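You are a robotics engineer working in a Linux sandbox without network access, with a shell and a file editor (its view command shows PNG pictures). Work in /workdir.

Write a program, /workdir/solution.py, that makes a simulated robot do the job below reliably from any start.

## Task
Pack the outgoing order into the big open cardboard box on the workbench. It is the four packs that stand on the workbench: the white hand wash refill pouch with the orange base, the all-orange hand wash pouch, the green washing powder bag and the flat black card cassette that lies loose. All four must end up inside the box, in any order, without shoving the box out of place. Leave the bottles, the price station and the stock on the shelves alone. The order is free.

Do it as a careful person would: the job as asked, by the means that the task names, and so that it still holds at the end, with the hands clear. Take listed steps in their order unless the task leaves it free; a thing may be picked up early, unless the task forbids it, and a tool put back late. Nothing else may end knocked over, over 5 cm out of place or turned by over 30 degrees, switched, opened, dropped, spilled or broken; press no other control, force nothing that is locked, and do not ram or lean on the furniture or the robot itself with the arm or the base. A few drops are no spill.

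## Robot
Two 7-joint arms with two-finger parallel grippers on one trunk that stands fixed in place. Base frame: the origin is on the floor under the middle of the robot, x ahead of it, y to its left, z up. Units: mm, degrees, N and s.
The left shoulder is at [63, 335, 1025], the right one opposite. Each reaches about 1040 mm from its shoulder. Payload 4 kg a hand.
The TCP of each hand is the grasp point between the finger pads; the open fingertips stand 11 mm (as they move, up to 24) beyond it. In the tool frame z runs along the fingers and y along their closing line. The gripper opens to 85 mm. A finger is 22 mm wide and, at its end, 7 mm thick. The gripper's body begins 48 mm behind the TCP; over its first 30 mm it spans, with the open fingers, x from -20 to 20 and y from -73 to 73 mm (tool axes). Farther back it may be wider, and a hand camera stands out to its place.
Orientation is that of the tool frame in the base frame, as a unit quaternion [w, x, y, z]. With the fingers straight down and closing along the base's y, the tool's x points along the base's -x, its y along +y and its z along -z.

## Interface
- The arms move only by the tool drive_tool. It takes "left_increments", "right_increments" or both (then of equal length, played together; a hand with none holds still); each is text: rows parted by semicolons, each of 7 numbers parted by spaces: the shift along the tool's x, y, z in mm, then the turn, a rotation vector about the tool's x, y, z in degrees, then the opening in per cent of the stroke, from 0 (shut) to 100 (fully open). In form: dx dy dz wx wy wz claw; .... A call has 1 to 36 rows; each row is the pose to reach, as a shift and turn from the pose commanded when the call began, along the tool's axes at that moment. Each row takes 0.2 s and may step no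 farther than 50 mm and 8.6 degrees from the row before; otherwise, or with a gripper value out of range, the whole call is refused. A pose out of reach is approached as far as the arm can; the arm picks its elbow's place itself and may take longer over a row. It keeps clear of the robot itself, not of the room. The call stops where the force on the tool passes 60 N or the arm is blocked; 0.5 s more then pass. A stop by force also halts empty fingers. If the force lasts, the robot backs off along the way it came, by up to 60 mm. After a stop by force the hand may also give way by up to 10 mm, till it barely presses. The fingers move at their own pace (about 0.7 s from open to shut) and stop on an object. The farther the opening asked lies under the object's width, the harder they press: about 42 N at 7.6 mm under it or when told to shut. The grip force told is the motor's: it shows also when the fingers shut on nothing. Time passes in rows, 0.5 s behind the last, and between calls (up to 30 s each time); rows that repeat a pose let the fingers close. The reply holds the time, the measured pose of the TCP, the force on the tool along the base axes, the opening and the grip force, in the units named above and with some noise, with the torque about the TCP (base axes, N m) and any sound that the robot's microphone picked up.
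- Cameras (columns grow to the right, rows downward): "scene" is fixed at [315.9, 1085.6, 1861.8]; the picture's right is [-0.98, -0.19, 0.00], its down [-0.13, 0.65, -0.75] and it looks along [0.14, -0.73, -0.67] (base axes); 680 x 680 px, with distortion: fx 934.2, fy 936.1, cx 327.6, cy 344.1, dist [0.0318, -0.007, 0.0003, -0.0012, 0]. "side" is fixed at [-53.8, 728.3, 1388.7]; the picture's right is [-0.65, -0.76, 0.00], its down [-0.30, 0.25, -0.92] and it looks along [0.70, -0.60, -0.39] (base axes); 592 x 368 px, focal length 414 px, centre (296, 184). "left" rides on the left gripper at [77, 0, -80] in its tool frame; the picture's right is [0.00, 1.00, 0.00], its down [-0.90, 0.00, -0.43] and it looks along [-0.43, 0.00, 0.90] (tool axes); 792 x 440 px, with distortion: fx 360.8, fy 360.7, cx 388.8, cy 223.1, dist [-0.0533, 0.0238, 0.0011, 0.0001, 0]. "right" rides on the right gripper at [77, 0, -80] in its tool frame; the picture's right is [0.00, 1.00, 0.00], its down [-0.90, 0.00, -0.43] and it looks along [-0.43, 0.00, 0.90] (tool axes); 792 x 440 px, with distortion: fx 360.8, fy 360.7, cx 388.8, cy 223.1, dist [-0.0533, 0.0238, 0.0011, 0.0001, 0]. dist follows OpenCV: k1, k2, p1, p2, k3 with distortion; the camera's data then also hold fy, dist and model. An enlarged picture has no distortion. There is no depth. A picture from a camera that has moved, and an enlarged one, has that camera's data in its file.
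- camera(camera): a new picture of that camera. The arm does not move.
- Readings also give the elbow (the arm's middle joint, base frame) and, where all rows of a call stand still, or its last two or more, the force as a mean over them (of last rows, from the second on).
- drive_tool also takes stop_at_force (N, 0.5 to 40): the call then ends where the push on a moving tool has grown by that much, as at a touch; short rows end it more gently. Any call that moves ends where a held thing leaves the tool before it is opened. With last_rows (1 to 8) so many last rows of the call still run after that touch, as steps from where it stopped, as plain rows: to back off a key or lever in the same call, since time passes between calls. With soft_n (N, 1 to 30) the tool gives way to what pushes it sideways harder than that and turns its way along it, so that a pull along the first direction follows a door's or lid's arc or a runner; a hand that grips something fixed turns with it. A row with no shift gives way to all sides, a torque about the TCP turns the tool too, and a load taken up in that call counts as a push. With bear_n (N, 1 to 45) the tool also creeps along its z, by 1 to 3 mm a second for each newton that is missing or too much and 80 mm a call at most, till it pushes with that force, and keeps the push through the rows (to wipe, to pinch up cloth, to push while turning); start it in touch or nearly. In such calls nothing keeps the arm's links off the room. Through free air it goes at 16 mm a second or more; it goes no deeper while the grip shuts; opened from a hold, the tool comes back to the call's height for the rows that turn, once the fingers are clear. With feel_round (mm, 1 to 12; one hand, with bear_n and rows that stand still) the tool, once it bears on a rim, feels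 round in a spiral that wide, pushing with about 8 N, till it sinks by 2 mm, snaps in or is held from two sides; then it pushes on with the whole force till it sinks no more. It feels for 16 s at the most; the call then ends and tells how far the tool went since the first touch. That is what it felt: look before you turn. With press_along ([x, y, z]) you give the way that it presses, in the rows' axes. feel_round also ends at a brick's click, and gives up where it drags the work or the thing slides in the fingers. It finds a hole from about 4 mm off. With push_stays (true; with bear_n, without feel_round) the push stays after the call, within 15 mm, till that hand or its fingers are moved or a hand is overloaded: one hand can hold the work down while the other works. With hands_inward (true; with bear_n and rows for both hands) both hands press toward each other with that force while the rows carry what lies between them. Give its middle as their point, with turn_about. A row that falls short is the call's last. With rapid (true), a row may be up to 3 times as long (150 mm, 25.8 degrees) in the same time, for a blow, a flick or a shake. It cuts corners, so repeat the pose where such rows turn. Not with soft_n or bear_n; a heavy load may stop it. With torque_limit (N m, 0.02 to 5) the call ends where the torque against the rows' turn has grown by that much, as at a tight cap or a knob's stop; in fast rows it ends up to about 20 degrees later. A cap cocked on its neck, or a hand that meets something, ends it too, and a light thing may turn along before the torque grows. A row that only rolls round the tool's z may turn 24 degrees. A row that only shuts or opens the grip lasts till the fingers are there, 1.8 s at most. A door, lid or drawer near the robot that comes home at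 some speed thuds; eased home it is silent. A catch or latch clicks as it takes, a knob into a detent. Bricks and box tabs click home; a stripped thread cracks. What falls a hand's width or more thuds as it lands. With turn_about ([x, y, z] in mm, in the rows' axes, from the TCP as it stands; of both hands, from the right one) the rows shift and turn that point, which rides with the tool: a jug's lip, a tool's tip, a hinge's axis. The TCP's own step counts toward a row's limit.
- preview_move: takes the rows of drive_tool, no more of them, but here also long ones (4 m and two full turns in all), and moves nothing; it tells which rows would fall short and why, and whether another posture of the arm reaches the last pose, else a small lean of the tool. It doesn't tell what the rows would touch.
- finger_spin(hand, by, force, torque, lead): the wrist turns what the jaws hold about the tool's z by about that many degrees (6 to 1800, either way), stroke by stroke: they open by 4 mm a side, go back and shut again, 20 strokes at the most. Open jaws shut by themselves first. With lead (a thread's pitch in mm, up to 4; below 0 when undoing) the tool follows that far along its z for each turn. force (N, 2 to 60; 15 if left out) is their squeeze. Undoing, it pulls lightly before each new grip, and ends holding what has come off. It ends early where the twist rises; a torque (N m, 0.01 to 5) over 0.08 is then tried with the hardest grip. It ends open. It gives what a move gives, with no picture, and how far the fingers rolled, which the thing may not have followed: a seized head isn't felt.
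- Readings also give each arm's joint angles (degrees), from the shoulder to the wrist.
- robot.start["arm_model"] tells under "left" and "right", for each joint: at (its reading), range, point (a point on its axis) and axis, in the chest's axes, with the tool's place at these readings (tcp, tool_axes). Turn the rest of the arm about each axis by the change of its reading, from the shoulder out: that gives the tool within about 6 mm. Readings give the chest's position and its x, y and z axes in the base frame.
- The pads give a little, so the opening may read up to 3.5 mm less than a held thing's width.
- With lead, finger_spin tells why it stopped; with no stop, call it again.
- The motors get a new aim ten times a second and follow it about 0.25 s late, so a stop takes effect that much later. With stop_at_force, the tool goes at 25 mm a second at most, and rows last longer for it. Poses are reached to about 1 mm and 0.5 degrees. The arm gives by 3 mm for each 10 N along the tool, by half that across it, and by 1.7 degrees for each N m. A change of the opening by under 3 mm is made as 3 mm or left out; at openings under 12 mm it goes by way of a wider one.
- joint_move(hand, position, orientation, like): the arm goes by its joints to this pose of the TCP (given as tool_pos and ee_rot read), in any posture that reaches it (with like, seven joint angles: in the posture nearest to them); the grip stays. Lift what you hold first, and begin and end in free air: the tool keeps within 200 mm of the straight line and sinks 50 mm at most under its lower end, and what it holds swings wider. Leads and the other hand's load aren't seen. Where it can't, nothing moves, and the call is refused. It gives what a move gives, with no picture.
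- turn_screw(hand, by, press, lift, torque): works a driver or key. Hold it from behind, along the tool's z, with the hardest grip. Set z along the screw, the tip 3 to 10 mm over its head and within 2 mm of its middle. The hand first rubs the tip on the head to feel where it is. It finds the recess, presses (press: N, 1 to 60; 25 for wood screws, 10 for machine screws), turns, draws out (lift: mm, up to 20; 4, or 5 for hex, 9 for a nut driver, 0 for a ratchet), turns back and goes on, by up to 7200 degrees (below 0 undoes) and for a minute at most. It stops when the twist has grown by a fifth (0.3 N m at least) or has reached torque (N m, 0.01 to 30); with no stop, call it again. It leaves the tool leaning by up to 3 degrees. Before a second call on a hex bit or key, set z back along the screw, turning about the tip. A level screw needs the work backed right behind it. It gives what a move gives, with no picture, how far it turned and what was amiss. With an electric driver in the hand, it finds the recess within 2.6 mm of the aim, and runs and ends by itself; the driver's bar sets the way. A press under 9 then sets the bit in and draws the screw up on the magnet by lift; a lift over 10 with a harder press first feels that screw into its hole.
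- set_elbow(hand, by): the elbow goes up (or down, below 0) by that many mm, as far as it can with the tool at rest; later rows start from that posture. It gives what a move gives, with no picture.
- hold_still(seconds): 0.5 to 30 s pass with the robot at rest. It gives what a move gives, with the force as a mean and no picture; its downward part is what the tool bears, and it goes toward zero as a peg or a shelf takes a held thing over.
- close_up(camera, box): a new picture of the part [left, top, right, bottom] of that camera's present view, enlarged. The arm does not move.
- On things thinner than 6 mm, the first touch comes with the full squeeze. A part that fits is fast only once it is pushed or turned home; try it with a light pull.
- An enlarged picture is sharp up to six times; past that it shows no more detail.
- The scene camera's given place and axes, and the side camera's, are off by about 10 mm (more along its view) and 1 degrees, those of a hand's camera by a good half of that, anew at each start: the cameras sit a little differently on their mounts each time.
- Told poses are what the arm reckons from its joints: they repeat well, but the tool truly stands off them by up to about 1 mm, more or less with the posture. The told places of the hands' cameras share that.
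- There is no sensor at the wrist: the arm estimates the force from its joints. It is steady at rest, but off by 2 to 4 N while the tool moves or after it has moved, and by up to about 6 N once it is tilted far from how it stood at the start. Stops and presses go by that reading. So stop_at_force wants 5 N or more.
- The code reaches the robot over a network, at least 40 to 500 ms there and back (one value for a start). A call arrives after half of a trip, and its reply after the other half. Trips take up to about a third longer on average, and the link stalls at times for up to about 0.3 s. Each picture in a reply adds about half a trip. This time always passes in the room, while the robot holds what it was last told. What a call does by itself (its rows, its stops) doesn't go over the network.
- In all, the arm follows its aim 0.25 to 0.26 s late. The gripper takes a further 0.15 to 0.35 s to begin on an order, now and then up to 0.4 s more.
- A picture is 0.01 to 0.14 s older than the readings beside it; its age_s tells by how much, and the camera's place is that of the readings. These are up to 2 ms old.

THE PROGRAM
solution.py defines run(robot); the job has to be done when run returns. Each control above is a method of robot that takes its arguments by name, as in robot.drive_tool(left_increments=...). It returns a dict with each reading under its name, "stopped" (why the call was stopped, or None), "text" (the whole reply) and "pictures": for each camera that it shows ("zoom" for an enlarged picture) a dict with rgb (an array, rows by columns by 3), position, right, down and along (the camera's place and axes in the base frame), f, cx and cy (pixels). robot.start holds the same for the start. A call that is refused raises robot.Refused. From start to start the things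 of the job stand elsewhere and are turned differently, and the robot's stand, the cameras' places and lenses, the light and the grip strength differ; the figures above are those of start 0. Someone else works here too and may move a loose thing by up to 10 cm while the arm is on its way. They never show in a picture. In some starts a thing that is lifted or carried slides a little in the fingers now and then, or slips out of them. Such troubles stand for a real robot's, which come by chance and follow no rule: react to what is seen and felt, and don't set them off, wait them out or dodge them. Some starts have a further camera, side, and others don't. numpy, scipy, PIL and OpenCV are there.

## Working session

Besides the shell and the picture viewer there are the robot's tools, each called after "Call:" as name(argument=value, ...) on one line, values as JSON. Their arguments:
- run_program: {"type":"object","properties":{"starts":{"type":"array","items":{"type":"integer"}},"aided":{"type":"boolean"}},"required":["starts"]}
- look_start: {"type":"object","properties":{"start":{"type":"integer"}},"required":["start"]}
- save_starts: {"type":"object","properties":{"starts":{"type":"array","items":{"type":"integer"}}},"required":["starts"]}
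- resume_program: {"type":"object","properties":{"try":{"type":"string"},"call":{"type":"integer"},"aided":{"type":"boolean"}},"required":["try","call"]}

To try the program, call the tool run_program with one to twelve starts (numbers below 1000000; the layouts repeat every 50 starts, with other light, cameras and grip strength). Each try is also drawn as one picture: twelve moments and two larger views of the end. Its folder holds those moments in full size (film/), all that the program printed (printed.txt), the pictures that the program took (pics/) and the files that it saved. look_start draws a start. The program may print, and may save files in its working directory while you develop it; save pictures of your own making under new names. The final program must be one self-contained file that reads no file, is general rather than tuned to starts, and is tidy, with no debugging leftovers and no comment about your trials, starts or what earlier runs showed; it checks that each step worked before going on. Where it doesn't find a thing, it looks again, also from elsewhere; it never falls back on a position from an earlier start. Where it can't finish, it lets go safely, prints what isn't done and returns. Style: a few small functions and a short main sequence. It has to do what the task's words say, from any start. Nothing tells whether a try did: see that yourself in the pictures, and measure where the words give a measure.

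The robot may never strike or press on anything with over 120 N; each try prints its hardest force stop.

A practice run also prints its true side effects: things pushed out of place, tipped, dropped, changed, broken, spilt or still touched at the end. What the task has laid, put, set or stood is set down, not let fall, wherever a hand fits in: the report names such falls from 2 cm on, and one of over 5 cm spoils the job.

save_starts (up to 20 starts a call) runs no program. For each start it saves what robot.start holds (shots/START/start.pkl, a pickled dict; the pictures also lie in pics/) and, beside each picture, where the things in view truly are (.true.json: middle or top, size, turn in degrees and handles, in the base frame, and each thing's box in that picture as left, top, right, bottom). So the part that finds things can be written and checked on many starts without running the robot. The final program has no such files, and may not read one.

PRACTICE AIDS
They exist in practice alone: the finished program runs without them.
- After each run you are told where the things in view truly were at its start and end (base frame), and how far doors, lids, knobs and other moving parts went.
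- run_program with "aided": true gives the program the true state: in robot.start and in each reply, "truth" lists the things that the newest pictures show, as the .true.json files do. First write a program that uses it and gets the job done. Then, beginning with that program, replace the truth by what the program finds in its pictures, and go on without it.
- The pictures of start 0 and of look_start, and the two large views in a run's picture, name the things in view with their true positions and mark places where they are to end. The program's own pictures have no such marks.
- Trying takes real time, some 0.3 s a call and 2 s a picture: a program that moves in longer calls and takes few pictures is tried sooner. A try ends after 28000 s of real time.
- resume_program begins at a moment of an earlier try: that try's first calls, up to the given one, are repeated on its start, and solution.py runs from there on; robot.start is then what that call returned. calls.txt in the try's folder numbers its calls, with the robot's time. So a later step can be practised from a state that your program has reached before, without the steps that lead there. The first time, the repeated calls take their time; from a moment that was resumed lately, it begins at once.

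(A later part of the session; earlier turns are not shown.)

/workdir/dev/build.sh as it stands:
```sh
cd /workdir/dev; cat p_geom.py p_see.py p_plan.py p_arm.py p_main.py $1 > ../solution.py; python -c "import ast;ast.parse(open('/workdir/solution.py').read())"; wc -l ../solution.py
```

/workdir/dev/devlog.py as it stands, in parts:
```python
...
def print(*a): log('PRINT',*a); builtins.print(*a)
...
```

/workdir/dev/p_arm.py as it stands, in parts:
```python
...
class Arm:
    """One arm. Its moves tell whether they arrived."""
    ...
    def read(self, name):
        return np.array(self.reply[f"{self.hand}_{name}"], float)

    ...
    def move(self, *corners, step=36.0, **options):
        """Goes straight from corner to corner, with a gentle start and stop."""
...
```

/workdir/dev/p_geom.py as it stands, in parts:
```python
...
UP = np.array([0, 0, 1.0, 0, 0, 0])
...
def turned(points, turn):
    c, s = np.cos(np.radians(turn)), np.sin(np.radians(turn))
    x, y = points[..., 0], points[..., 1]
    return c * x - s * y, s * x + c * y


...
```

View /workdir/runs/070_start42/film.png

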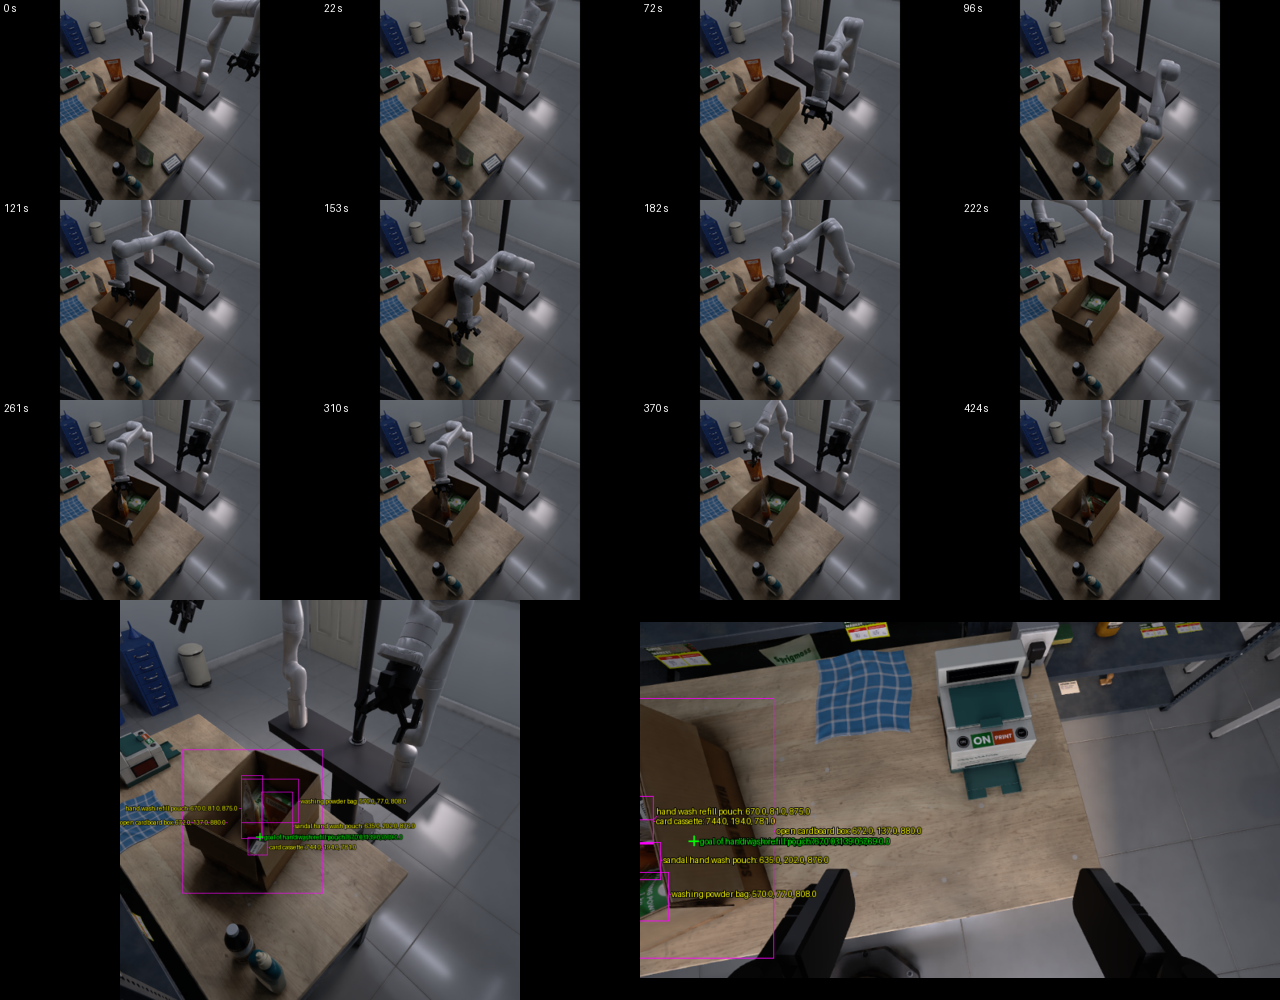

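View /workdir/runs/070_start43/film.png

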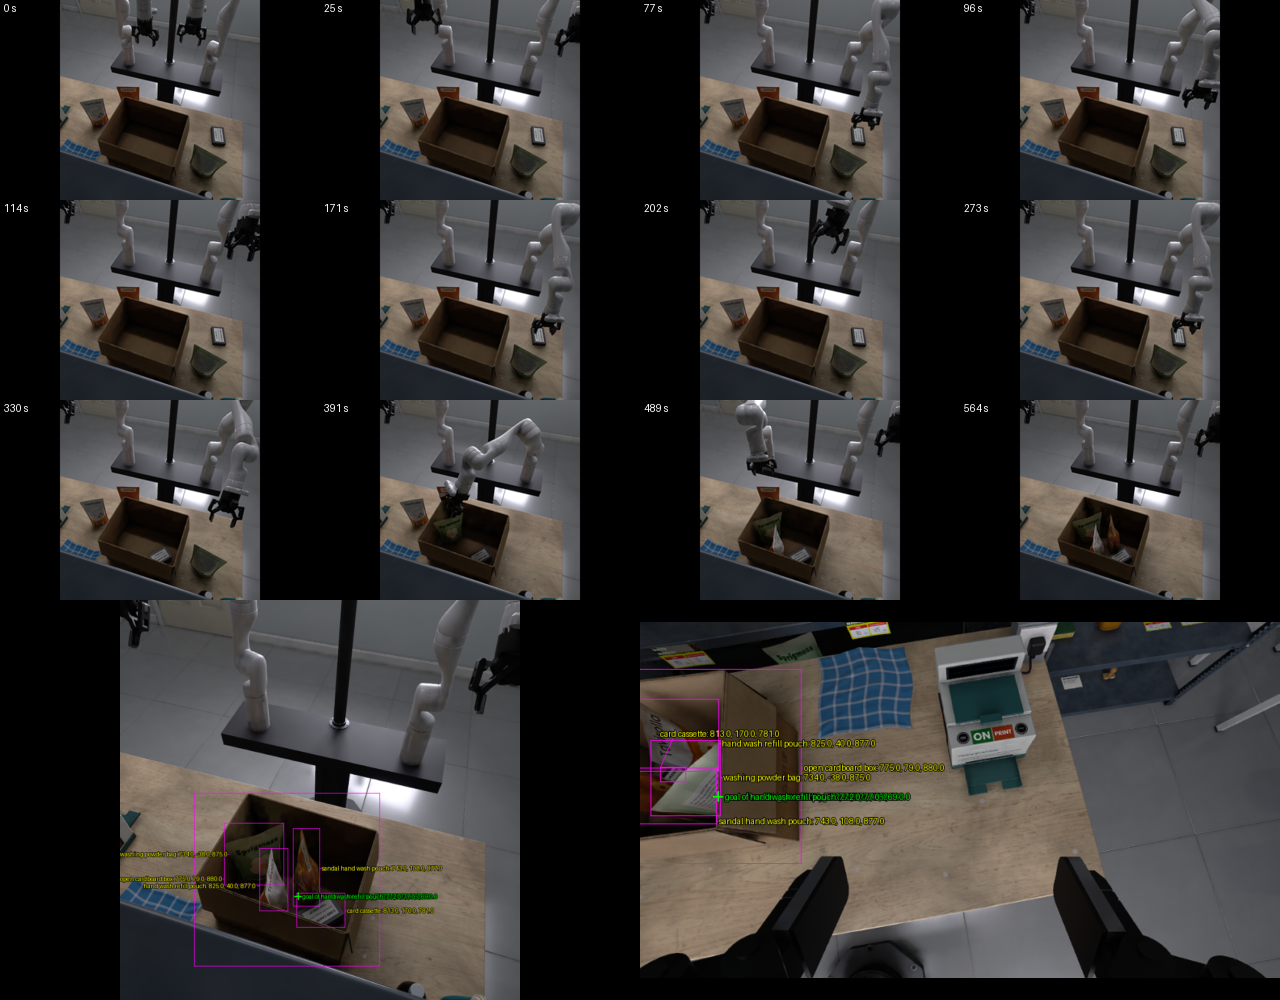

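```bash
cd /workdir/dev; cp ../solution.py bak5/solution_clean.py; sh build.sh devlog.py; cat sink.py | head -30; cat uv.py | head -40
```

```text
997 ../solution.py
import sys,re,glob
import numpy as np
name=sys.argv[1]
for run in sys.argv[2:]:
  for d in sorted(glob.glob(f'/workdir/runs/{run}*'),key=lambda d:(d.split('_')[0],int(d.split('start')[1]))):
    L=open(d+'/log.txt').read().split('\n')
    for i,l in enumerate(L):
        if l.startswith(f'TAKE {name} -> True'):
            way=re.findall(r'\[([^\]]*)\]',L[i-1]); g=way[0].split(); dn=way[2].split(); gf=L[i-1].split()[-1]
            t0=int(re.search(r't=(\d+)',L[i-2])[1]); w0=re.search(r'w=(\S+)',L[i-2])[1]; z0=float(re.search(r'[lr] \[([^\]]*)\]',L[i-2])[1].split()[2]); out=[]
            for m in L[i+1:]:
                if not m.lstrip().startswith(('carry','lower')): break
                u=re.search(r'uvz=\[([^\]]*)\]',m)
                if not u: continue
                p=re.search(r'[lr] \[([^\]]*)\]',m)[1].split()
                out.append(f"{int(re.search(r't=(.\d*)',m)[1])-t0}s z{u[1].split()[2]} w{re.search(r' w=(\S+)',m)[1]} ({float(p[4]):.0f},{float(p[5]):.0f})")
            print(d.split('/')[-1][4:],'gf',gf,f'z0={z0:.0f} ({g[4]},{g[5]}) w{w0} |',' | '.join(out))
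import sys,re,glob
name=sys.argv[1]
for run in sys.argv[2:]:
  for d in sorted(glob.glob(f'/workdir/runs/{run}*'),key=lambda d:(d.split('_')[0],int(d.split('start')[1]))):
    try: L=open(d+'/log.txt').read().split('\n')
    except OSError: continue
    for i,l in enumerate(L):
        if l.startswith(f'TAKE {name} -> True'):
            out=[]
            for m in L[i+1:]:
                if not m.lstrip().startswith(('carry','lower')): break
                u=re.search(r'uvz=\[([^\]]*)\]',m); sk=re.search(r'ext=(\S+)',m)
                if u: out.append(','.join(u[1].split())+(' e'+sk[1] if sk else '')+' w'+re.search(r' w=(\S+)',m)[1])
            print(d.split('/')[-1].replace('start',''),'gf',L[i-1].split()[-1],' | '.join(out))
```

Call:
run_program(starts=[42], aided=true)

```text
start 42: the program ran to its end; ended at 394 s after 162 calls; force stops 0; side effects: none; picture: runs/071_start42/film.png
truly, at the start (base frame, mm): card cassette middle [715.0, 586.0, 775.0], turned -10.0 degrees; open cardboard box middle [673.0, 139.0, 880.0], turned 15.0 degrees; sandal hand wash pouch middle [488.0, -315.0, 872.0], turned -30.0 degrees; washing powder bag middle [813.0, 443.0, 870.0], turned -84.0 degrees; hand wash refill pouch middle [687.0, -225.0, 872.0], turned -82.0 degrees
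truly, at the end (base frame, mm): card cassette middle [746.0, 183.0, 781.0], turned -13.0 degrees; open cardboard box middle [673.0, 139.0, 880.0], turned 15.0 degrees; sandal hand wash pouch middle [569.0, 51.0, 878.0]; washing powder bag middle [545.0, 167.0, 874.0]; hand wash refill pouch middle [689.0, 113.0, 877.0]
truly, parts that move: price station power key slides from 0 (shut) to 2 (open) mm: -0 at the start, -0 to -0 on the way, -0 at the end; price station lid turns from 0 (shut) to 92 (open) degrees: -0 at the start, -0 to -0 on the way, -0 at the end; left workbench drawer slides from 0 (shut) to 475 (open) mm: 0 at the start, 0 to 0 on the way, 0 at the end; middle workbench drawer slides from 0 (shut) to 475 (open) mm: 0 at the start, 0 to 0 on the way, 0 at the end; price station print key slides from 0 (shut) to 2 (open) mm: -0 at the start, -0 to -0 on the way, -0 at the end; right workbench drawer slides from 0 (shut) to 475 (open) mm: 0 at the start, 0 to 0 on the way, 0 at the end
```

```bash
cd /workdir/dev; grep -E "carry|lower|let_go|PLAN|WAY|CARRY" ../runs/071_start42/log.txt | cut -c1-220 | sed -E 's/ j=\[[^]]*\]//; s/ sw=\S+//; s/ box=\S+ \S+//' | sed -n 11,26p; cat > ../solution.py <<'E'
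import numpy as np, cv2
from scipy.spatial.transform import Rotation
np.set_printoptions(precision=0, suppress=True, linewidth=200)
def run(robot):
    s=robot.start
    turn = Rotation.from_quat(np.roll(s["left_ee_rot"], -1)) * Rotation.from_euler("x", 180, degrees=True)
    print(s['time_s'], s['left_tool_pos'], turn.as_euler("ZXY", degrees=True), s['left_force'], s['left_width'], s['left_gripper_force'], (s.get('stopped') or '')[:60])
    for k in range(2):
        for c in ('scene','left'):
            r=robot.camera(camera=c)
        for t in r['truth']:
            if 'powder' in t['name']: print(t['centre'], np.array(t.get('corners')).tolist())
        robot.hold_still(seconds=3)
E
```

```text
    let_go t=157 l [ 737.8  184.2 1054.   -12.2   15.1   -0. ] err=[-1.5  0.2 -0.2] F=[-0.7 -0.3  1.1] w=85.1 ext=8:8 uvz=[   8    1 -273] 
CARRY cassette -> True
PLAN 1.3 0s ['green', 'white', 'orange'] [ -9.   3.  18.  -8.  38.  10. -91.  55.  -5.  -2.  16.  -1.   6.   3.]
WAY [801 442 933 -84   3  18] [ 559  173 1204  -23    4    2] [565 171 940 -23   2   1] [565 171 940 -23   2   1] gf 39.7
    carry t=199 l [ 757.5  435.8 1202.9  -83.8    2.7   27.4] err=[ 0.5 -0.4 -0.4] F=[  1.   -2.1 -10. ] w=2.5 ext=-71:78 uvz=[  4  17 -69] 
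    carry t=202 l [ 559.3  172.1 1203.4  -23.     5.     2. ] err=[ 0.4 -0.7 -0.7] F=[ 0.9 -0.6 -8.4] w=2.5 ext=-70:75 uvz=[  2   0 -74] 
    lower t=206 l [564.6 171.1 979.5 -22.7   1.7   1.3] err=[-0.5  0.2 -0.1] F=[ 0.6  0.3 -8.2] w=1.5 ext=-77:74 uvz=[ -2   4 -74] 
    lower t=208 l [564.9 170.8 949.6 -22.7   1.3   1.3] err=[-0.2 -0.1 18. ] F=[-1.   0.4 -2.7] w=1.5 ext=-70:74 uvz=[  1   3 -74] STOP row 7 (left hand): the force o
    lower t=210 l [564.8 170.2 947.6 -22.7   1.4   1.3] err=[-0.3 -0.7 16. ] F=[-1.6 -0.2  1.4] w=1.5 ext=-73:73 uvz=[  0   3 -73] STOP row 4 (left hand): the force o
    let_go t=212 l [564.5 170.5 947.7 -22.7   1.5   1.4] err=[-0.3  0.3  0.1] F=[ 0.7 -0.2  2.3] w=54.7 ext=-84:72 uvz=[ -7 -10 -74] 
    let_go t=213 l [564.9 171.  960.  -22.7   1.5   1.4] err=[-0.   0.5 -2.6] F=[ 0.7 -1.   0.6] w=54.7 ext=-86:70 uvz=[-10 -11 -85] 
    let_go t=216 l [565.4 171.3 978.5 -22.7   1.5   1.2] err=[0.3 0.4 0.9] F=[-0.2 -0.6  0.6] w=54.7 ext=-89:67 uvz=[ -11  -11 -104] 
    let_go t=219 l [564.7 171.4 993.4 -22.7   1.9   1.1] err=[-0.1  0.4  0.8] F=[-0.1  0.   0. ] w=54.7 ext=-89:67 uvz=[ -12  -11 -118] 
    let_go t=221 l [ 564.2  170.9 1007.1  -23.     1.7    1.8] err=[-0.1 -0.3 -0.5] F=[ 0.6 -1.3  0.8] w=54.7 ext=-91:65 uvz=[ -13  -11 -132] 
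    let_go t=224 l [ 564.5  171.6 1023.5  -23.     2.3    1.5] err=[0.6 0.3 0.9] F=[-0.3 -1.1  1.2] w=54.7 ext=-92:64 uvz=[ -14  -11 -148] 
    let_go t=228 l [ 557.5  173.7 1203.4  -22.5    4.6    1.4] err=[-1.4  0.9 -0.7] F=[ 0.  -0.2  2. ] w=54.7 ext=-85:72 uvz=[  -7  -10 -328] 
```

Call:
resume_program(try="070_start42", call=58, aided=true)

```text
start 42: the program ran to its end; ended at 181 s after 6 calls; force stops 0; side effects: powder is still touched; picture: runs/072_start42/film.png
truly, at the start (base frame, mm): card cassette middle [715.0, 586.0, 775.0], turned -10.0 degrees; open cardboard box middle [673.0, 139.0, 880.0], turned 15.0 degrees; sandal hand wash pouch middle [488.0, -315.0, 872.0], turned -30.0 degrees; washing powder bag middle [813.0, 443.0, 870.0], turned -84.0 degrees; hand wash refill pouch middle [687.0, -225.0, 872.0], turned -82.0 degrees
truly, at the end (base frame, mm): card cassette middle [744.0, 196.0, 781.0], turned 25.0 degrees; open cardboard box middle [673.0, 139.0, 880.0], turned 15.0 degrees; sandal hand wash pouch middle [488.0, -315.0, 872.0], turned -30.0 degrees; washing powder bag middle [591.0, 185.0, 909.0]; hand wash refill pouch middle [687.0, -225.0, 872.0], turned -82.0 degrees; left workbench drawer middle [632.0, 325.0, 638.0], slid to 0.0 (shut 0.0, open 475.0); middle workbench drawer middle [632.0, -80.0, 638.0], slid to 0.0 (shut 0.0, open 475.0)
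truly, parts that move: price station power key slides from 0 (shut) to 2 (open) mm: -0 at the start, -0 to -0 on the way, -0 at the end; price station lid turns from 0 (shut) to 92 (open) degrees: -0 at the start, -0 to -0 on the way, -0 at the end; left workbench drawer slides from 0 (shut) to 475 (open) mm: 0 at the start, 0 to 0 on the way, 0 at the end; middle workbench drawer slides from 0 (shut) to 475 (open) mm: 0 at the start, 0 to 0 on the way, 0 at the end
173.0 [591.3, 176.9, 980.8] [-22.   1.  -4.] [0.5, -0.4, -8.8] 7.2 40.0 
[584.0, 183.0, 915.0] [[639.0, 197.0, 821.0], [540.0, 241.0, 816.0], [516.0, 192.0, 1016.0], [650.0, 124.0, 1013.0]]
[583.0, 182.0, 916.0] [[636.0, 193.0, 821.0], [539.0, 239.0, 816.0], [516.0, 194.0, 1018.0], [651.0, 126.0, 1015.0]]
```

Call:
resume_program(try="070_start42", call=60, aided=true)

```text
start 42: the program ran to its end; ended at 186 s after 6 calls; force stops 0; side effects: powder is still touched; picture: runs/073_start42/film.png
truly, at the start (base frame, mm): card cassette middle [715.0, 586.0, 775.0], turned -10.0 degrees; open cardboard box middle [673.0, 139.0, 880.0], turned 15.0 degrees; sandal hand wash pouch middle [488.0, -315.0, 872.0], turned -30.0 degrees; washing powder bag middle [813.0, 443.0, 870.0], turned -84.0 degrees; hand wash refill pouch middle [687.0, -225.0, 872.0], turned -82.0 degrees
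truly, at the end (base frame, mm): card cassette middle [744.0, 196.0, 781.0], turned 25.0 degrees; open cardboard box middle [673.0, 139.0, 880.0], turned 15.0 degrees; sandal hand wash pouch middle [488.0, -315.0, 872.0], turned -30.0 degrees; washing powder bag middle [574.0, 196.0, 877.0]; hand wash refill pouch middle [687.0, -225.0, 872.0], turned -82.0 degrees; left workbench drawer middle [632.0, 325.0, 638.0], slid to 0.0 (shut 0.0, open 475.0); middle workbench drawer middle [632.0, -80.0, 638.0], slid to 0.0 (shut 0.0, open 475.0)
truly, parts that move: left workbench drawer slides from 0 (shut) to 475 (open) mm: 0 at the start, 0 to 0 on the way, 0 at the end; middle workbench drawer slides from 0 (shut) to 475 (open) mm: 0 at the start, 0 to 0 on the way, 0 at the end
178.0 [589.4, 176.7, 942.8] [-22.   1.  -3.] [0.9, -1.7, 0.9] 54.7 0.5 
[579.0, 201.0, 875.0] [[636.0, 208.0, 782.0], [518.0, 237.0, 769.0], [503.0, 217.0, 986.0], [649.0, 158.0, 981.0]]
[576.0, 199.0, 876.0] [[655.0, 171.0, 949.0], [507.0, 230.0, 772.0], [504.0, 202.0, 990.0], [655.0, 161.0, 978.0]]
```

Call:
resume_program(try="070_start42", call=66, aided=true)

```text
start 42: the program ran to its end; ended at 194 s after 6 calls; force stops 0; side effects: none; picture: runs/074_start42/film.png
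truly, at the start (base frame, mm): card cassette middle [715.0, 586.0, 775.0], turned -10.0 degrees; open cardboard box middle [673.0, 139.0, 880.0], turned 15.0 degrees; sandal hand wash pouch middle [488.0, -315.0, 872.0], turned -30.0 degrees; washing powder bag middle [813.0, 443.0, 870.0], turned -84.0 degrees; hand wash refill pouch middle [687.0, -225.0, 872.0], turned -82.0 degrees
truly, at the end (base frame, mm): card cassette middle [744.0, 196.0, 781.0], turned 25.0 degrees; open cardboard box middle [673.0, 139.0, 880.0], turned 15.0 degrees; sandal hand wash pouch middle [488.0, -315.0, 872.0], turned -30.0 degrees; washing powder bag middle [568.0, 201.0, 876.0]; hand wash refill pouch middle [687.0, -225.0, 872.0], turned -82.0 degrees; left workbench drawer middle [632.0, 325.0, 638.0], slid to 0.0 (shut 0.0, open 475.0); middle workbench drawer middle [632.0, -80.0, 638.0], slid to 0.0 (shut 0.0, open 475.0)
truly, parts that move: left workbench drawer slides from 0 (shut) to 475 (open) mm: 0 at the start, 0 to 0 on the way, 0 at the end; middle workbench drawer slides from 0 (shut) to 475 (open) mm: 0 at the start, 0 to 0 on the way, 0 at the end
186.2 [589.9, 177.2, 987.3] [-22.   1.  -4.] [-0.5, -0.2, 0.4] 54.7 0.1 
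[568.0, 201.0, 876.0] [[623.0, 221.0, 783.0], [520.0, 239.0, 771.0], [491.0, 199.0, 986.0], [646.0, 172.0, 981.0]]
[568.0, 201.0, 876.0] [[623.0, 221.0, 783.0], [520.0, 239.0, 771.0], [491.0, 199.0, 986.0], [646.0, 172.0, 981.0]]
```

Call:
resume_program(try="070_start42", call=71, aided=true)

```text
start 42: the program ran to its end; ended at 202 s after 6 calls; force stops 0; side effects: none; picture: runs/075_start42/film.png
truly, at the start (base frame, mm): card cassette middle [715.0, 586.0, 775.0], turned -10.0 degrees; open cardboard box middle [673.0, 139.0, 880.0], turned 15.0 degrees; sandal hand wash pouch middle [488.0, -315.0, 872.0], turned -30.0 degrees; washing powder bag middle [813.0, 443.0, 870.0], turned -84.0 degrees; hand wash refill pouch middle [687.0, -225.0, 872.0], turned -82.0 degrees
truly, at the end (base frame, mm): card cassette middle [742.0, 194.0, 781.0], turned 25.0 degrees; open cardboard box middle [672.0, 136.0, 880.0], turned 16.0 degrees; sandal hand wash pouch middle [488.0, -315.0, 872.0], turned -30.0 degrees; washing powder bag middle [571.0, 77.0, 808.0]; hand wash refill pouch middle [687.0, -225.0, 872.0], turned -82.0 degrees
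truly, parts that move: left workbench drawer slides from 0 (shut) to 475 (open) mm: 0 at the start, 0 to 0 on the way, 0 at the end; middle workbench drawer slides from 0 (shut) to 475 (open) mm: 0 at the start, 0 to 0 on the way, 0 at the end
193.9 [583.2, 178.3, 1205.8] [-22.   2.  -9.] [-1.0, 0.1, 1.2] 54.7 0.0 
[571.0, 77.0, 808.0] [[669.0, -2.0, 799.0], [610.0, 198.0, 791.0], [482.0, 168.0, 824.0], [532.0, -38.0, 850.0]]
[571.0, 77.0, 808.0] [[669.0, -2.0, 799.0], [610.0, 198.0, 791.0], [482.0, 168.0, 824.0], [532.0, -38.0, 850.0]]
```

```bash
cd /workdir/runs; sed -n 70,90p 070_start42/calls.txt | tr '\n' ';'; ls 070_start42/pics | tr '\n' ' ' | cut -c1-900
```

```text
70 191.6 s hold_still;71 193.9 s drive_tool;72 194.8 s drive_tool;73 196.2 s drive_tool;74 198.3 s joint_move;75 198.4 s camera;76 200.3 s joint_move;77 200.4 s camera;78 206.9 s joint_move;79 210.4 s joint_move;80 210.6 s camera;81 215.5 s joint_move;82 215.6 s camera;83 221.7 s joint_move;84 230.2 s drive_tool;85 230.3 s camera;86 235.1 s drive_tool;87 237.6 s drive_tool;88 241.4 s drive_tool;89 244.4 s drive_tool;90 247.8 s drive_tool;000_left.json 000_left.png 000_right.json 000_right.png 000_scene.json 000_scene.png 000_side.json 000_side.png 003_left.json 003_left.png 006_left.json 006_left.png 008_left.json 008_left.png 010_left.json 010_left.png 014_right.json 014_right.png 017_right.json 017_right.png 019_right.json 019_right.png 021_right.json 021_right.png 025_left.json 025_left.png 028_left.json 028_left.png 034_left.json 034_left.png 037_left.json 037_left.png 056_left.json 056_left.png 059_left.json 059_left.png 061_left.json 061_left.png 064_left.json 064_left.png 068_left.json 068_left.png 094_left.json 094_left.png 096_left.json 096_left.png 100_right.json 100_right.png 102_right.json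 102_right.png 106_right.json 106_right.png 174_right.json 174_right.png 176_right.json 176_right.png 178_right.json 178_right.png 181_right.json 181_right.png 184_right.json 184_right.png 212_right.json 212_right.png 214_ri
```

Call:
resume_program(try="070_start42", call=70, aided=true)

```text
start 42: the program ran to its end; ended at 200 s after 6 calls; force stops 0; side effects: none; picture: runs/076_start42/film.png
truly, at the start (base frame, mm): card cassette middle [715.0, 586.0, 775.0], turned -10.0 degrees; open cardboard box middle [673.0, 139.0, 880.0], turned 15.0 degrees; sandal hand wash pouch middle [488.0, -315.0, 872.0], turned -30.0 degrees; washing powder bag middle [813.0, 443.0, 870.0], turned -84.0 degrees; hand wash refill pouch middle [687.0, -225.0, 872.0], turned -82.0 degrees
truly, at the end (base frame, mm): card cassette middle [742.0, 194.0, 781.0], turned 25.0 degrees; open cardboard box middle [672.0, 136.0, 880.0], turned 16.0 degrees; sandal hand wash pouch middle [488.0, -315.0, 872.0], turned -30.0 degrees; washing powder bag middle [571.0, 77.0, 808.0]; hand wash refill pouch middle [687.0, -225.0, 872.0], turned -82.0 degrees; left workbench drawer middle [632.0, 325.0, 638.0], slid to 0.0 (shut 0.0, open 475.0)
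truly, parts that move: left workbench drawer slides from 0 (shut) to 475 (open) mm: 0 at the start, 0 to 0 on the way, 0 at the end; middle workbench drawer slides from 0 (shut) to 475 (open) mm: 0 at the start, 0 to 0 on the way, 0 at the end
191.6 [589.3, 177.6, 1017.6] [-22.   1.  -4.] [0.3, -1.1, 0.5] 54.7 0.1 
[571.0, 77.0, 808.0] [[669.0, -2.0, 799.0], [610.0, 198.0, 791.0], [482.0, 168.0, 824.0], [532.0, -38.0, 850.0]]
[571.0, 77.0, 808.0] [[669.0, -2.0, 799.0], [610.0, 198.0, 791.0], [482.0, 168.0, 824.0], [532.0, -38.0, 850.0]]
```

Call:
resume_program(try="070_start42", call=68, aided=true)

```text
start 42: the program ran to its end; ended at 197 s after 6 calls; force stops 0; side effects: none; picture: runs/077_start42/film.png
truly, at the start (base frame, mm): card cassette middle [715.0, 586.0, 775.0], turned -10.0 degrees; open cardboard box middle [673.0, 139.0, 880.0], turned 15.0 degrees; sandal hand wash pouch middle [488.0, -315.0, 872.0], turned -30.0 degrees; washing powder bag middle [813.0, 443.0, 870.0], turned -84.0 degrees; hand wash refill pouch middle [687.0, -225.0, 872.0], turned -82.0 degrees
truly, at the end (base frame, mm): card cassette middle [742.0, 194.0, 781.0], turned 25.0 degrees; open cardboard box middle [672.0, 136.0, 880.0], turned 16.0 degrees; sandal hand wash pouch middle [488.0, -315.0, 872.0], turned -30.0 degrees; washing powder bag middle [571.0, 77.0, 808.0]; hand wash refill pouch middle [687.0, -225.0, 872.0], turned -82.0 degrees; left workbench drawer middle [632.0, 325.0, 638.0], slid to 0.0 (shut 0.0, open 475.0); middle workbench drawer middle [632.0, -80.0, 638.0], slid to 0.0 (shut 0.0, open 475.0)
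truly, parts that move: left workbench drawer slides from 0 (shut) to 475 (open) mm: 0 at the start, 0 to 0 on the way, 0 at the end; middle workbench drawer slides from 0 (shut) to 475 (open) mm: 0 at the start, 0 to 0 on the way, 0 at the end
188.9 [590.1, 177.2, 1003.0] [-22.   1.  -4.] [0.7, 0.5, 1.9] 54.7 0.1 
[573.0, 72.0, 808.0] [[662.0, -2.0, 794.0], [620.0, 190.0, 801.0], [492.0, 166.0, 840.0], [535.0, -39.0, 834.0]]
[571.0, 77.0, 808.0] [[669.0, -2.0, 799.0], [610.0, 198.0, 791.0], [482.0, 168.0, 824.0], [532.0, -38.0, 850.0]]
```

```bash
cd /workdir/dev; sh build.sh; cmp ../solution.py ../runs/070_start42/solution.py && echo "same as run 070"
```

```text
923 ../solution.py
same as run 070
```

Call:
run_program(starts=[45,46,47,48,49])

```text
start 45: the program ran to its end; ended at 412 s after 141 calls; force stops 0; side effects: none; picture: runs/078_start45/film.png
truly, at the start (base frame, mm): card cassette middle [587.0, 372.0, 775.0], turned -128.0 degrees; open cardboard box middle [701.0, -45.0, 880.0], turned 12.0 degrees; sandal hand wash pouch middle [493.0, -635.0, 872.0], turned 59.0 degrees; washing powder bag middle [826.0, 313.0, 870.0], turned 103.0 degrees; hand wash refill pouch middle [790.0, -402.0, 872.0], turned -99.0 degrees
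truly, at the end (base frame, mm): card cassette middle [773.0, 1.0, 781.0], turned 155.0 degrees; open cardboard box middle [701.0, -45.0, 880.0], turned 12.0 degrees; sandal hand wash pouch middle [616.0, -130.0, 878.0]; washing powder bag middle [625.0, 25.0, 875.0]; hand wash refill pouch middle [704.0, -110.0, 877.0]
truly, parts that move: left workbench drawer slides from 0 (shut) to 475 (open) mm: 0 at the start, 0 to 0 on the way, 0 at the end; middle workbench drawer slides from 0 (shut) to 475 (open) mm: 0 at the start, 0 to 0 on the way, 0 at the end; price station power key slides from 0 (shut) to 2 (open) mm: -0 at the start, -0 to -0 on the way, -0 at the end; price station lid turns from 0 (shut) to 92 (open) degrees: -0 at the start, -0 to -0 on the way, -0 at the end; price station print key slides from 0 (shut) to 2 (open) mm: -0 at the start, -0 to -0 on the way, -0 at the end; right workbench drawer slides from 0 (shut) to 475 (open) mm: 0 at the start, 0 to 0 on the way, 0 at the end

start 46: the program ran to its end; ended at 382 s after 143 calls; force stops 0; side effects: none; picture: runs/078_start46/film.png
truly, at the start (base frame, mm): card cassette middle [462.0, 544.0, 775.0], turned -48.0 degrees; open cardboard box middle [634.0, 133.0, 880.0], turned 76.0 degrees; sandal hand wash pouch middle [538.0, -280.0, 872.0], turned -76.0 degrees; washing powder bag middle [638.0, 557.0, 870.0], turned 9.0 degrees; hand wash refill pouch middle [707.0, -283.0, 872.0], turned 97.0 degrees
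truly, at the end (base frame, mm): card cassette middle [683.0, 206.0, 781.0], turned 5.0 degrees; open cardboard box middle [634.0, 133.0, 880.0], turned 76.0 degrees; sandal hand wash pouch middle [524.0, 45.0, 878.0]; washing powder bag middle [552.0, 129.0, 875.0]; hand wash refill pouch middle [649.0, 5.0, 877.0]
truly, parts that move: price station power key slides from 0 (shut) to 2 (open) mm: -0 at the start, -0 to -0 on the way, -0 at the end; price station lid turns from 0 (shut) to 92 (open) degrees: -0 at the start, -0 to -0 on the way, -0 at the end; price station print key slides from 0 (shut) to 2 (open) mm: -0 at the start, -0 to -0 on the way, -0 at the end

start 47: the program ran to its end; ended at 488 s after 240 calls; force stops 0; side effects: stock pouch is still touched; picture: runs/078_start47/film.png
truly, at the start (base frame, mm): card cassette middle [393.0, 435.0, 775.0], turned -72.0 degrees; open cardboard box middle [638.0, 58.0, 880.0], turned -33.0 degrees; sandal hand wash pouch middle [421.0, -508.0, 872.0], turned 0.0 degrees; washing powder bag middle [707.0, 429.0, 870.0], turned -141.0 degrees; hand wash refill pouch middle [475.0, -329.0, 872.0], turned -51.0 degrees
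truly, at the end (base frame, mm): card cassette middle [736.0, 55.0, 781.0], turned -1.0 degrees; open cardboard box middle [636.0, 58.0, 880.0], turned -33.0 degrees; sandal hand wash pouch middle [421.0, -508.0, 872.0], turned 0.0 degrees; washing powder bag middle [578.0, 56.0, 797.0]; hand wash refill pouch middle [585.0, 192.0, 872.0]; bottle cap middle [920.0, 370.0, 942.0], turned -110.0 degrees; disinfectant bottle middle [920.0, 370.0, 853.0], turned -110.0 degrees; bottle cap middle [909.0, 486.0, 970.0], turned -80.0 degrees
truly, parts that move: price station power key slides from 0 (shut) to 2 (open) mm: -0 at the start, -0 to -0 on the way, -0 at the end; price station lid turns from 0 (shut) to 92 (open) degrees: -0 at the start, -0 to -0 on the way, -0 at the end; price station print key slides from 0 (shut) to 2 (open) mm: -0 at the start, -0 to -0 on the way, -0 at the end
Stopped: the white pack clings to a finger
Not done: the white pack is not in the box.
Not done: the orange pack is not in the box.

start 48: the program ran to its end; ended at 365 s after 142 calls; force stops 0; side effects: none; picture: runs/078_start48/film.png
truly, at the start (base frame, mm): card cassette middle [423.0, 174.0, 775.0], turned 8.0 degrees; open cardboard box middle [685.0, 43.0, 880.0], turned 95.0 degrees; sandal hand wash pouch middle [517.0, -632.0, 872.0], turned 19.0 degrees; washing powder bag middle [706.0, 433.0, 870.0], turned 109.0 degrees; hand wash refill pouch middle [504.0, -340.0, 872.0], turned 170.0 degrees
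truly, at the end (base frame, mm): card cassette middle [717.0, 120.0, 781.0], turned -1.0 degrees; open cardboard box middle [685.0, 43.0, 880.0], turned 95.0 degrees; sandal hand wash pouch middle [748.0, -58.0, 878.0]; washing powder bag middle [616.0, 25.0, 875.0]; hand wash refill pouch middle [627.0, -69.0, 877.0]
truly, parts that move: price station power key slides from 0 (shut) to 2 (open) mm: -0 at the start, -0 to -0 on the way, -0 at the end; price station print key slides from 0 (shut) to 2 (open) mm: -0 at the start, -0 to -0 on the way, -0 at the end; price station lid turns from 0 (shut) to 92 (open) degrees: -0 at the start, -0 to -0 on the way, -0 at the end

start 49: the program ran to its end; ended at 363 s after 145 calls; force stops 0; side effects: none; picture: runs/078_start49/film.png
truly, at the start (base frame, mm): card cassette middle [523.0, 151.0, 775.0], turned -113.0 degrees; open cardboard box middle [825.0, 72.0, 880.0], turned -90.0 degrees; sandal hand wash pouch middle [619.0, -370.0, 872.0], turned 156.0 degrees; washing powder bag middle [745.0, 374.0, 870.0], turned -144.0 degrees; hand wash refill pouch middle [818.0, -448.0, 872.0], turned 174.0 degrees
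truly, at the end (base frame, mm): card cassette middle [869.0, 27.0, 781.0], turned 138.0 degrees; open cardboard box middle [825.0, 72.0, 880.0], turned -90.0 degrees; sandal hand wash pouch middle [778.0, -11.0, 877.0]; washing powder bag middle [798.0, 195.0, 875.0]; hand wash refill pouch middle [760.0, 104.0, 877.0]
truly, parts that move: price station power key slides from 0 (shut) to 2 (open) mm: -0 at the start, -0 to -0 on the way, -0 at the end; price station lid turns from 0 (shut) to 92 (open) degrees: -0 at the start, -0 to -0 on the way, -0 at the end; price station print key slides from 0 (shut) to 2 (open) mm: -0 at the start, -0 to -0 on the way, -0 at the end
The white pack was set down in the box, but could not be made out there.
```

View /workdir/runs/078_start47/film.png

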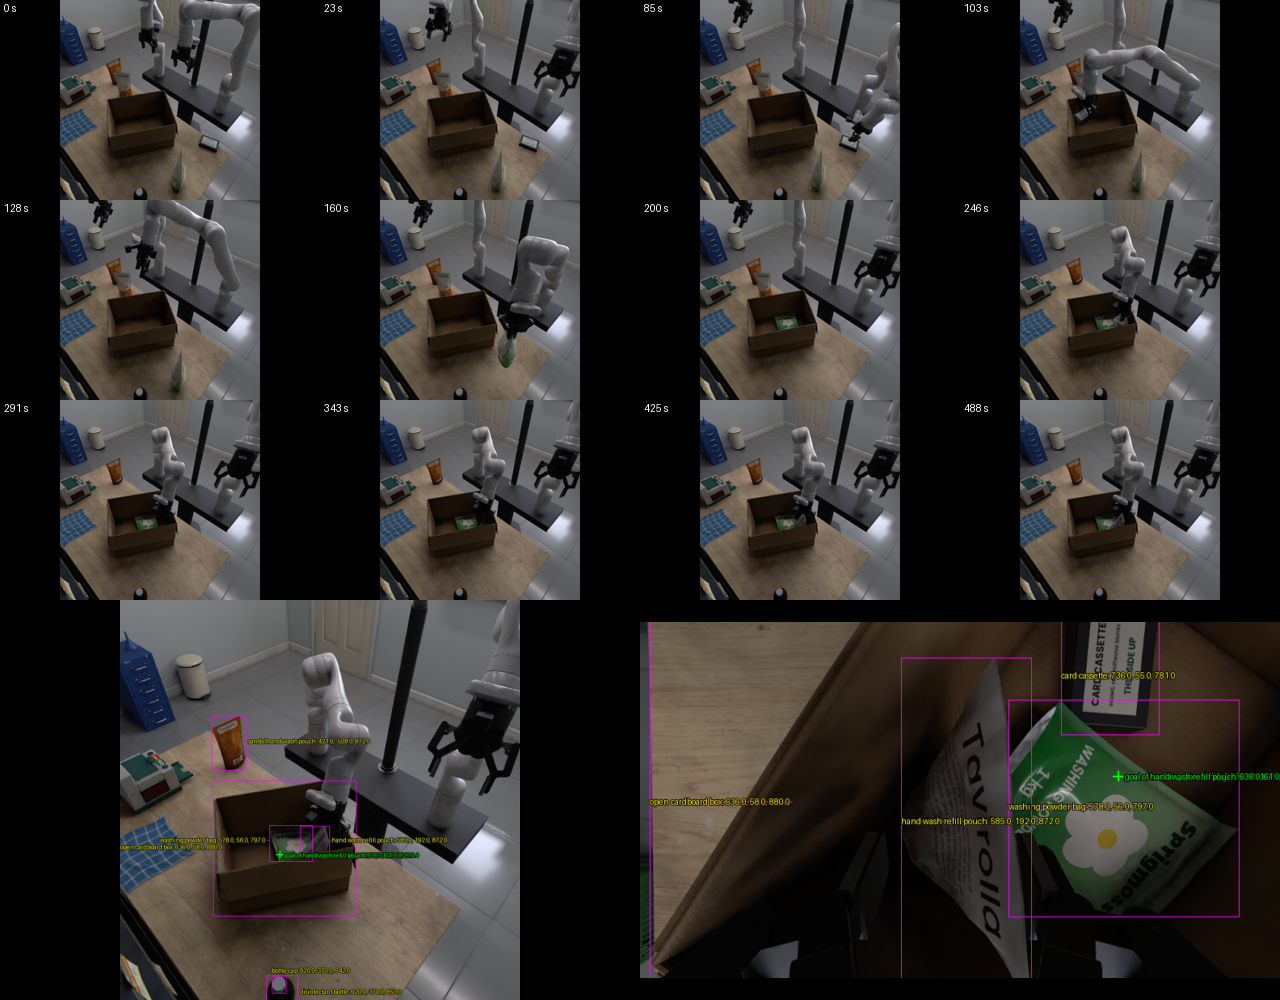

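```bash
cd /workdir/runs; sed -n 50,130p 078_start47/calls.txt | sed 's/drive_tool/d/; s/joint_move/J/; s/hold_still/h/; s/camera/CAM/; s/ s / /' | tr '\n' ';'; ls 078_start47/film
```

```text
50 137.5 CAM;51 140.8 J;52 149.3 d;53 149.4 CAM;54 154.1 d;55 156.6 d;56 159.6 d;57 163.5 d;58 166.9 d;59 169.6 d;60 171.4 d;61 172.8 d;62 174.0 h;63 175.6 d;64 176.8 h;65 178.2 d;66 179.4 h;67 180.9 d;68 182.1 h;69 183.7 d;70 184.9 h;71 187.1 d;72 187.9 d;73 189.3 d;74 191.2 J;75 191.3 CAM;76 193.1 J;77 193.2 CAM;78 200.4 J;79 202.3 J;80 202.4 CAM;81 208.4 J;82 208.6 CAM;83 218.8 J;84 227.3 d;85 227.4 CAM;86 232.0 d;87 234.3 d;88 238.1 d;89 242.7 d;90 246.1 d;91 248.1 d;92 249.8 d;93 251.3 d;94 253.2 d;95 254.6 d;96 255.8 h;97 257.2 d;98 258.9 d;99 260.5 d;100 261.7 d;101 262.9 d;102 264.5 d;103 265.7 h;104 267.3 d;105 269.1 d;106 270.5 d;107 272.1 d;108 275.3 d;109 276.7 d;110 277.9 h;111 279.4 d;112 281.1 d;113 282.8 d;114 284.0 d;115 285.6 d;116 287.0 d;117 288.2 h;118 291.0 d;119 292.8 d;120 294.4 d;121 296.2 d;122 297.6 d;123 299.2 d;124 300.4 h;125 301.8 d;126 303.4 d;127 305.0 d;128 306.2 d;129 307.4 d;130 308.8 d;00_0s.png
01_23s.png
02_85s.png
03_103s.png
04_128s.png
05_160s.png
06_200s.png
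07_246s.png
08_291s.png
09_343s.png
10_425s.png
11_488s.png
```

```bash
cd /workdir/dev; cat xs.sh; cat xlib.py; cat > x11.py <<'E'

np.set_printoptions(precision=1, suppress=True, linewidth=200)
def show(a,tag,name='refill'):
    r=a.robot.camera(camera=a.hand); t=[t for t in r['truth'] if name in t['name']]
    x=''
    if t:
        c=np.array(t[0]['centre']); p=a.pose
        x=f"uvz={np.r_[turned(c[:2]-p[:2],-p[3]),c[2]].round()} top={[np.r_[turned(np.array(k[:2])-p[:2],-p[3]),k[2]].round().tolist() for k in t[0].get('corners',[])]}"
    print(tag,f"t={a.reply['time_s']:.0f}",a.pose,'F',a.read('force'),'T',a.read('wrist_torque'),'w',a.read('width'),x,(a.reply.get('stopped') or '')[:50])
def run(robot):
    a=Arm(robot,'right'); a.gap=55 if a.read('width')>30 else 0; show(a,'start')
    a.reply=robot.hold_still(seconds=.6); show(a,'still')
    if a.gap:
        here=a.pose
        for h in range(15,130,15):
            a.move(here+h*UP,step=8); f=a.read('force'); a.reply=robot.hold_still(seconds=.6); show(a,f'up{h} {f}')
E
cat p_geom.py p_see.py p_plan.py p_arm.py x11.py > ../solution.py
```

```text
cd /workdir/dev; d=$(ls -d ../runs/* | tail -1); cat $d/log.txt | sed -E 's/ +/ /g'; python - $d ${1:-3} <<'P'
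import sys,glob,cv2
from sheet import sheet
f=sorted(glob.glob(sys.argv[1]+'/x_*.png'))
if f: cv2.imwrite('/tmp/a.png',sheet([cv2.imread(f) for f in f],int(sys.argv[2]),1560//int(sys.argv[2])))
P


import traceback, builtins
np.set_printoptions(precision=1,suppress=True,linewidth=200)
NAMES={'cassette':'card cassette','white':'hand wash refill pouch','orange':'sandal hand wash pouch','green':'washing powder bag','box':'open cardboard box'}
TRUTH={}
def log(*a):
    with open('log.txt','a') as f: builtins.print(*a,file=f)
def see(a):
    r=a.robot.camera(camera=a.hand)
    for t in r.get('truth') or []: TRUTH[t['name']]=t
def tr(n):
    t=TRUTH[NAMES[n]]; return np.r_[t['centre'],t.get('yaw',np.nan)]
def guard(f):
    def g(robot):
        for t in robot.start.get('truth') or []: TRUTH[t['name']]=t
        try: f(robot)
        except Exception: log('CRASH',traceback.format_exc())
    return g
```

Call:
resume_program(try="078_start47", call=89, aided=true)

```text
start 47: the program ran to its end; ended at 244 s after 3 calls; force stops 0; side effects: stock pouch is still touched; picture: runs/079_start47/film.png
truly, at the start (base frame, mm): card cassette middle [393.0, 435.0, 775.0], turned -72.0 degrees; open cardboard box middle [638.0, 58.0, 880.0], turned -33.0 degrees; sandal hand wash pouch middle [421.0, -508.0, 872.0], turned 0.0 degrees; washing powder bag middle [707.0, 429.0, 870.0], turned -141.0 degrees; hand wash refill pouch middle [475.0, -329.0, 872.0], turned -51.0 degrees
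truly, at the end (base frame, mm): card cassette middle [737.0, 53.0, 781.0], turned -1.0 degrees; open cardboard box middle [637.0, 56.0, 880.0], turned -33.0 degrees; sandal hand wash pouch middle [421.0, -508.0, 872.0], turned 0.0 degrees; washing powder bag middle [579.0, 54.0, 797.0]; hand wash refill pouch middle [566.0, 164.0, 1147.0]
truly, parts that move: price station power key slides from 0 (shut) to 2 (open) mm: -0 at the start, -0 to -0 on the way, -0 at the end; price station lid turns from 0 (shut) to 92 (open) degrees: -0 at the start, -0 to -0 on the way, -0 at the end; price station print key slides from 0 (shut) to 2 (open) mm: -0 at the start, -0 to -0 on the way, -0 at the end
start t=243 [ 561.2  158.8 1218.5    3.    29.8   11.1] F [ -0.8  -0.2 -11.2] T [ 0.1 -0.4  0.1] w 1.7 uvz=[   4.    6. 1146.] top=[[55.0, -12.0, 1260.0], [64.0, 30.0, 1041.0], [-24.0, 37.0, 1050.0], [-65.0, -15.0, 1251.0]] 
still t=244 [ 561.5  158.7 1218.7    2.8   29.9   11. ] F [ -0.6  -0.3 -11.1] T [ 0.1 -0.5  0.1] w 1.7 uvz=[   5.    5. 1147.] top=[[55.0, -9.0, 1262.0], [67.0, 26.0, 1042.0], [-28.0, 29.0, 1114.0], [-65.0, -14.0, 1252.0]]
```

Call:
resume_program(try="078_start47", call=90, aided=true)

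```text
start 47: the program ran to its end; ended at 248 s after 3 calls; force stops 0; side effects: stock pouch is still touched; picture: runs/080_start47/film.png
truly, at the start (base frame, mm): card cassette middle [393.0, 435.0, 775.0], turned -72.0 degrees; open cardboard box middle [638.0, 58.0, 880.0], turned -33.0 degrees; sandal hand wash pouch middle [421.0, -508.0, 872.0], turned 0.0 degrees; washing powder bag middle [707.0, 429.0, 870.0], turned -141.0 degrees; hand wash refill pouch middle [475.0, -329.0, 872.0], turned -51.0 degrees
truly, at the end (base frame, mm): card cassette middle [737.0, 53.0, 781.0], turned -1.0 degrees; open cardboard box middle [637.0, 56.0, 880.0], turned -33.0 degrees; sandal hand wash pouch middle [421.0, -508.0, 872.0], turned 0.0 degrees; washing powder bag middle [579.0, 54.0, 797.0]; hand wash refill pouch middle [573.0, 185.0, 926.0]; bottle cap middle [920.0, 370.0, 942.0], turned -110.0 degrees; disinfectant bottle middle [920.0, 370.0, 853.0], turned -110.0 degrees; bottle cap middle [909.0, 486.0, 970.0], turned -80.0 degrees
start t=246 [581.8 185.7 998.7   3.8  21.2   3.4] F [-1.4  1.5 -0.7] T [0.  0.  0.2] w 1.7 uvz=[ -8.  -0. 928.] top=[[60.0, -11.0, 1031.0], [26.0, 29.0, 878.0], [-50.0, 22.0, 834.0], [-49.0, -27.0, 850.0]] 
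still t=247 [582.2 185.8 998.1   3.7  21.3   3.5] F [ 0.   1.5 -2.1] T [ 0.  -0.2  0.1] w 1.7 uvz=[ -8.  -0. 926.] top=[[61.0, -5.0, 1030.0], [24.0, 30.0, 876.0], [-60.0, 7.0, 833.0], [-49.0, -29.0, 848.0]]
```

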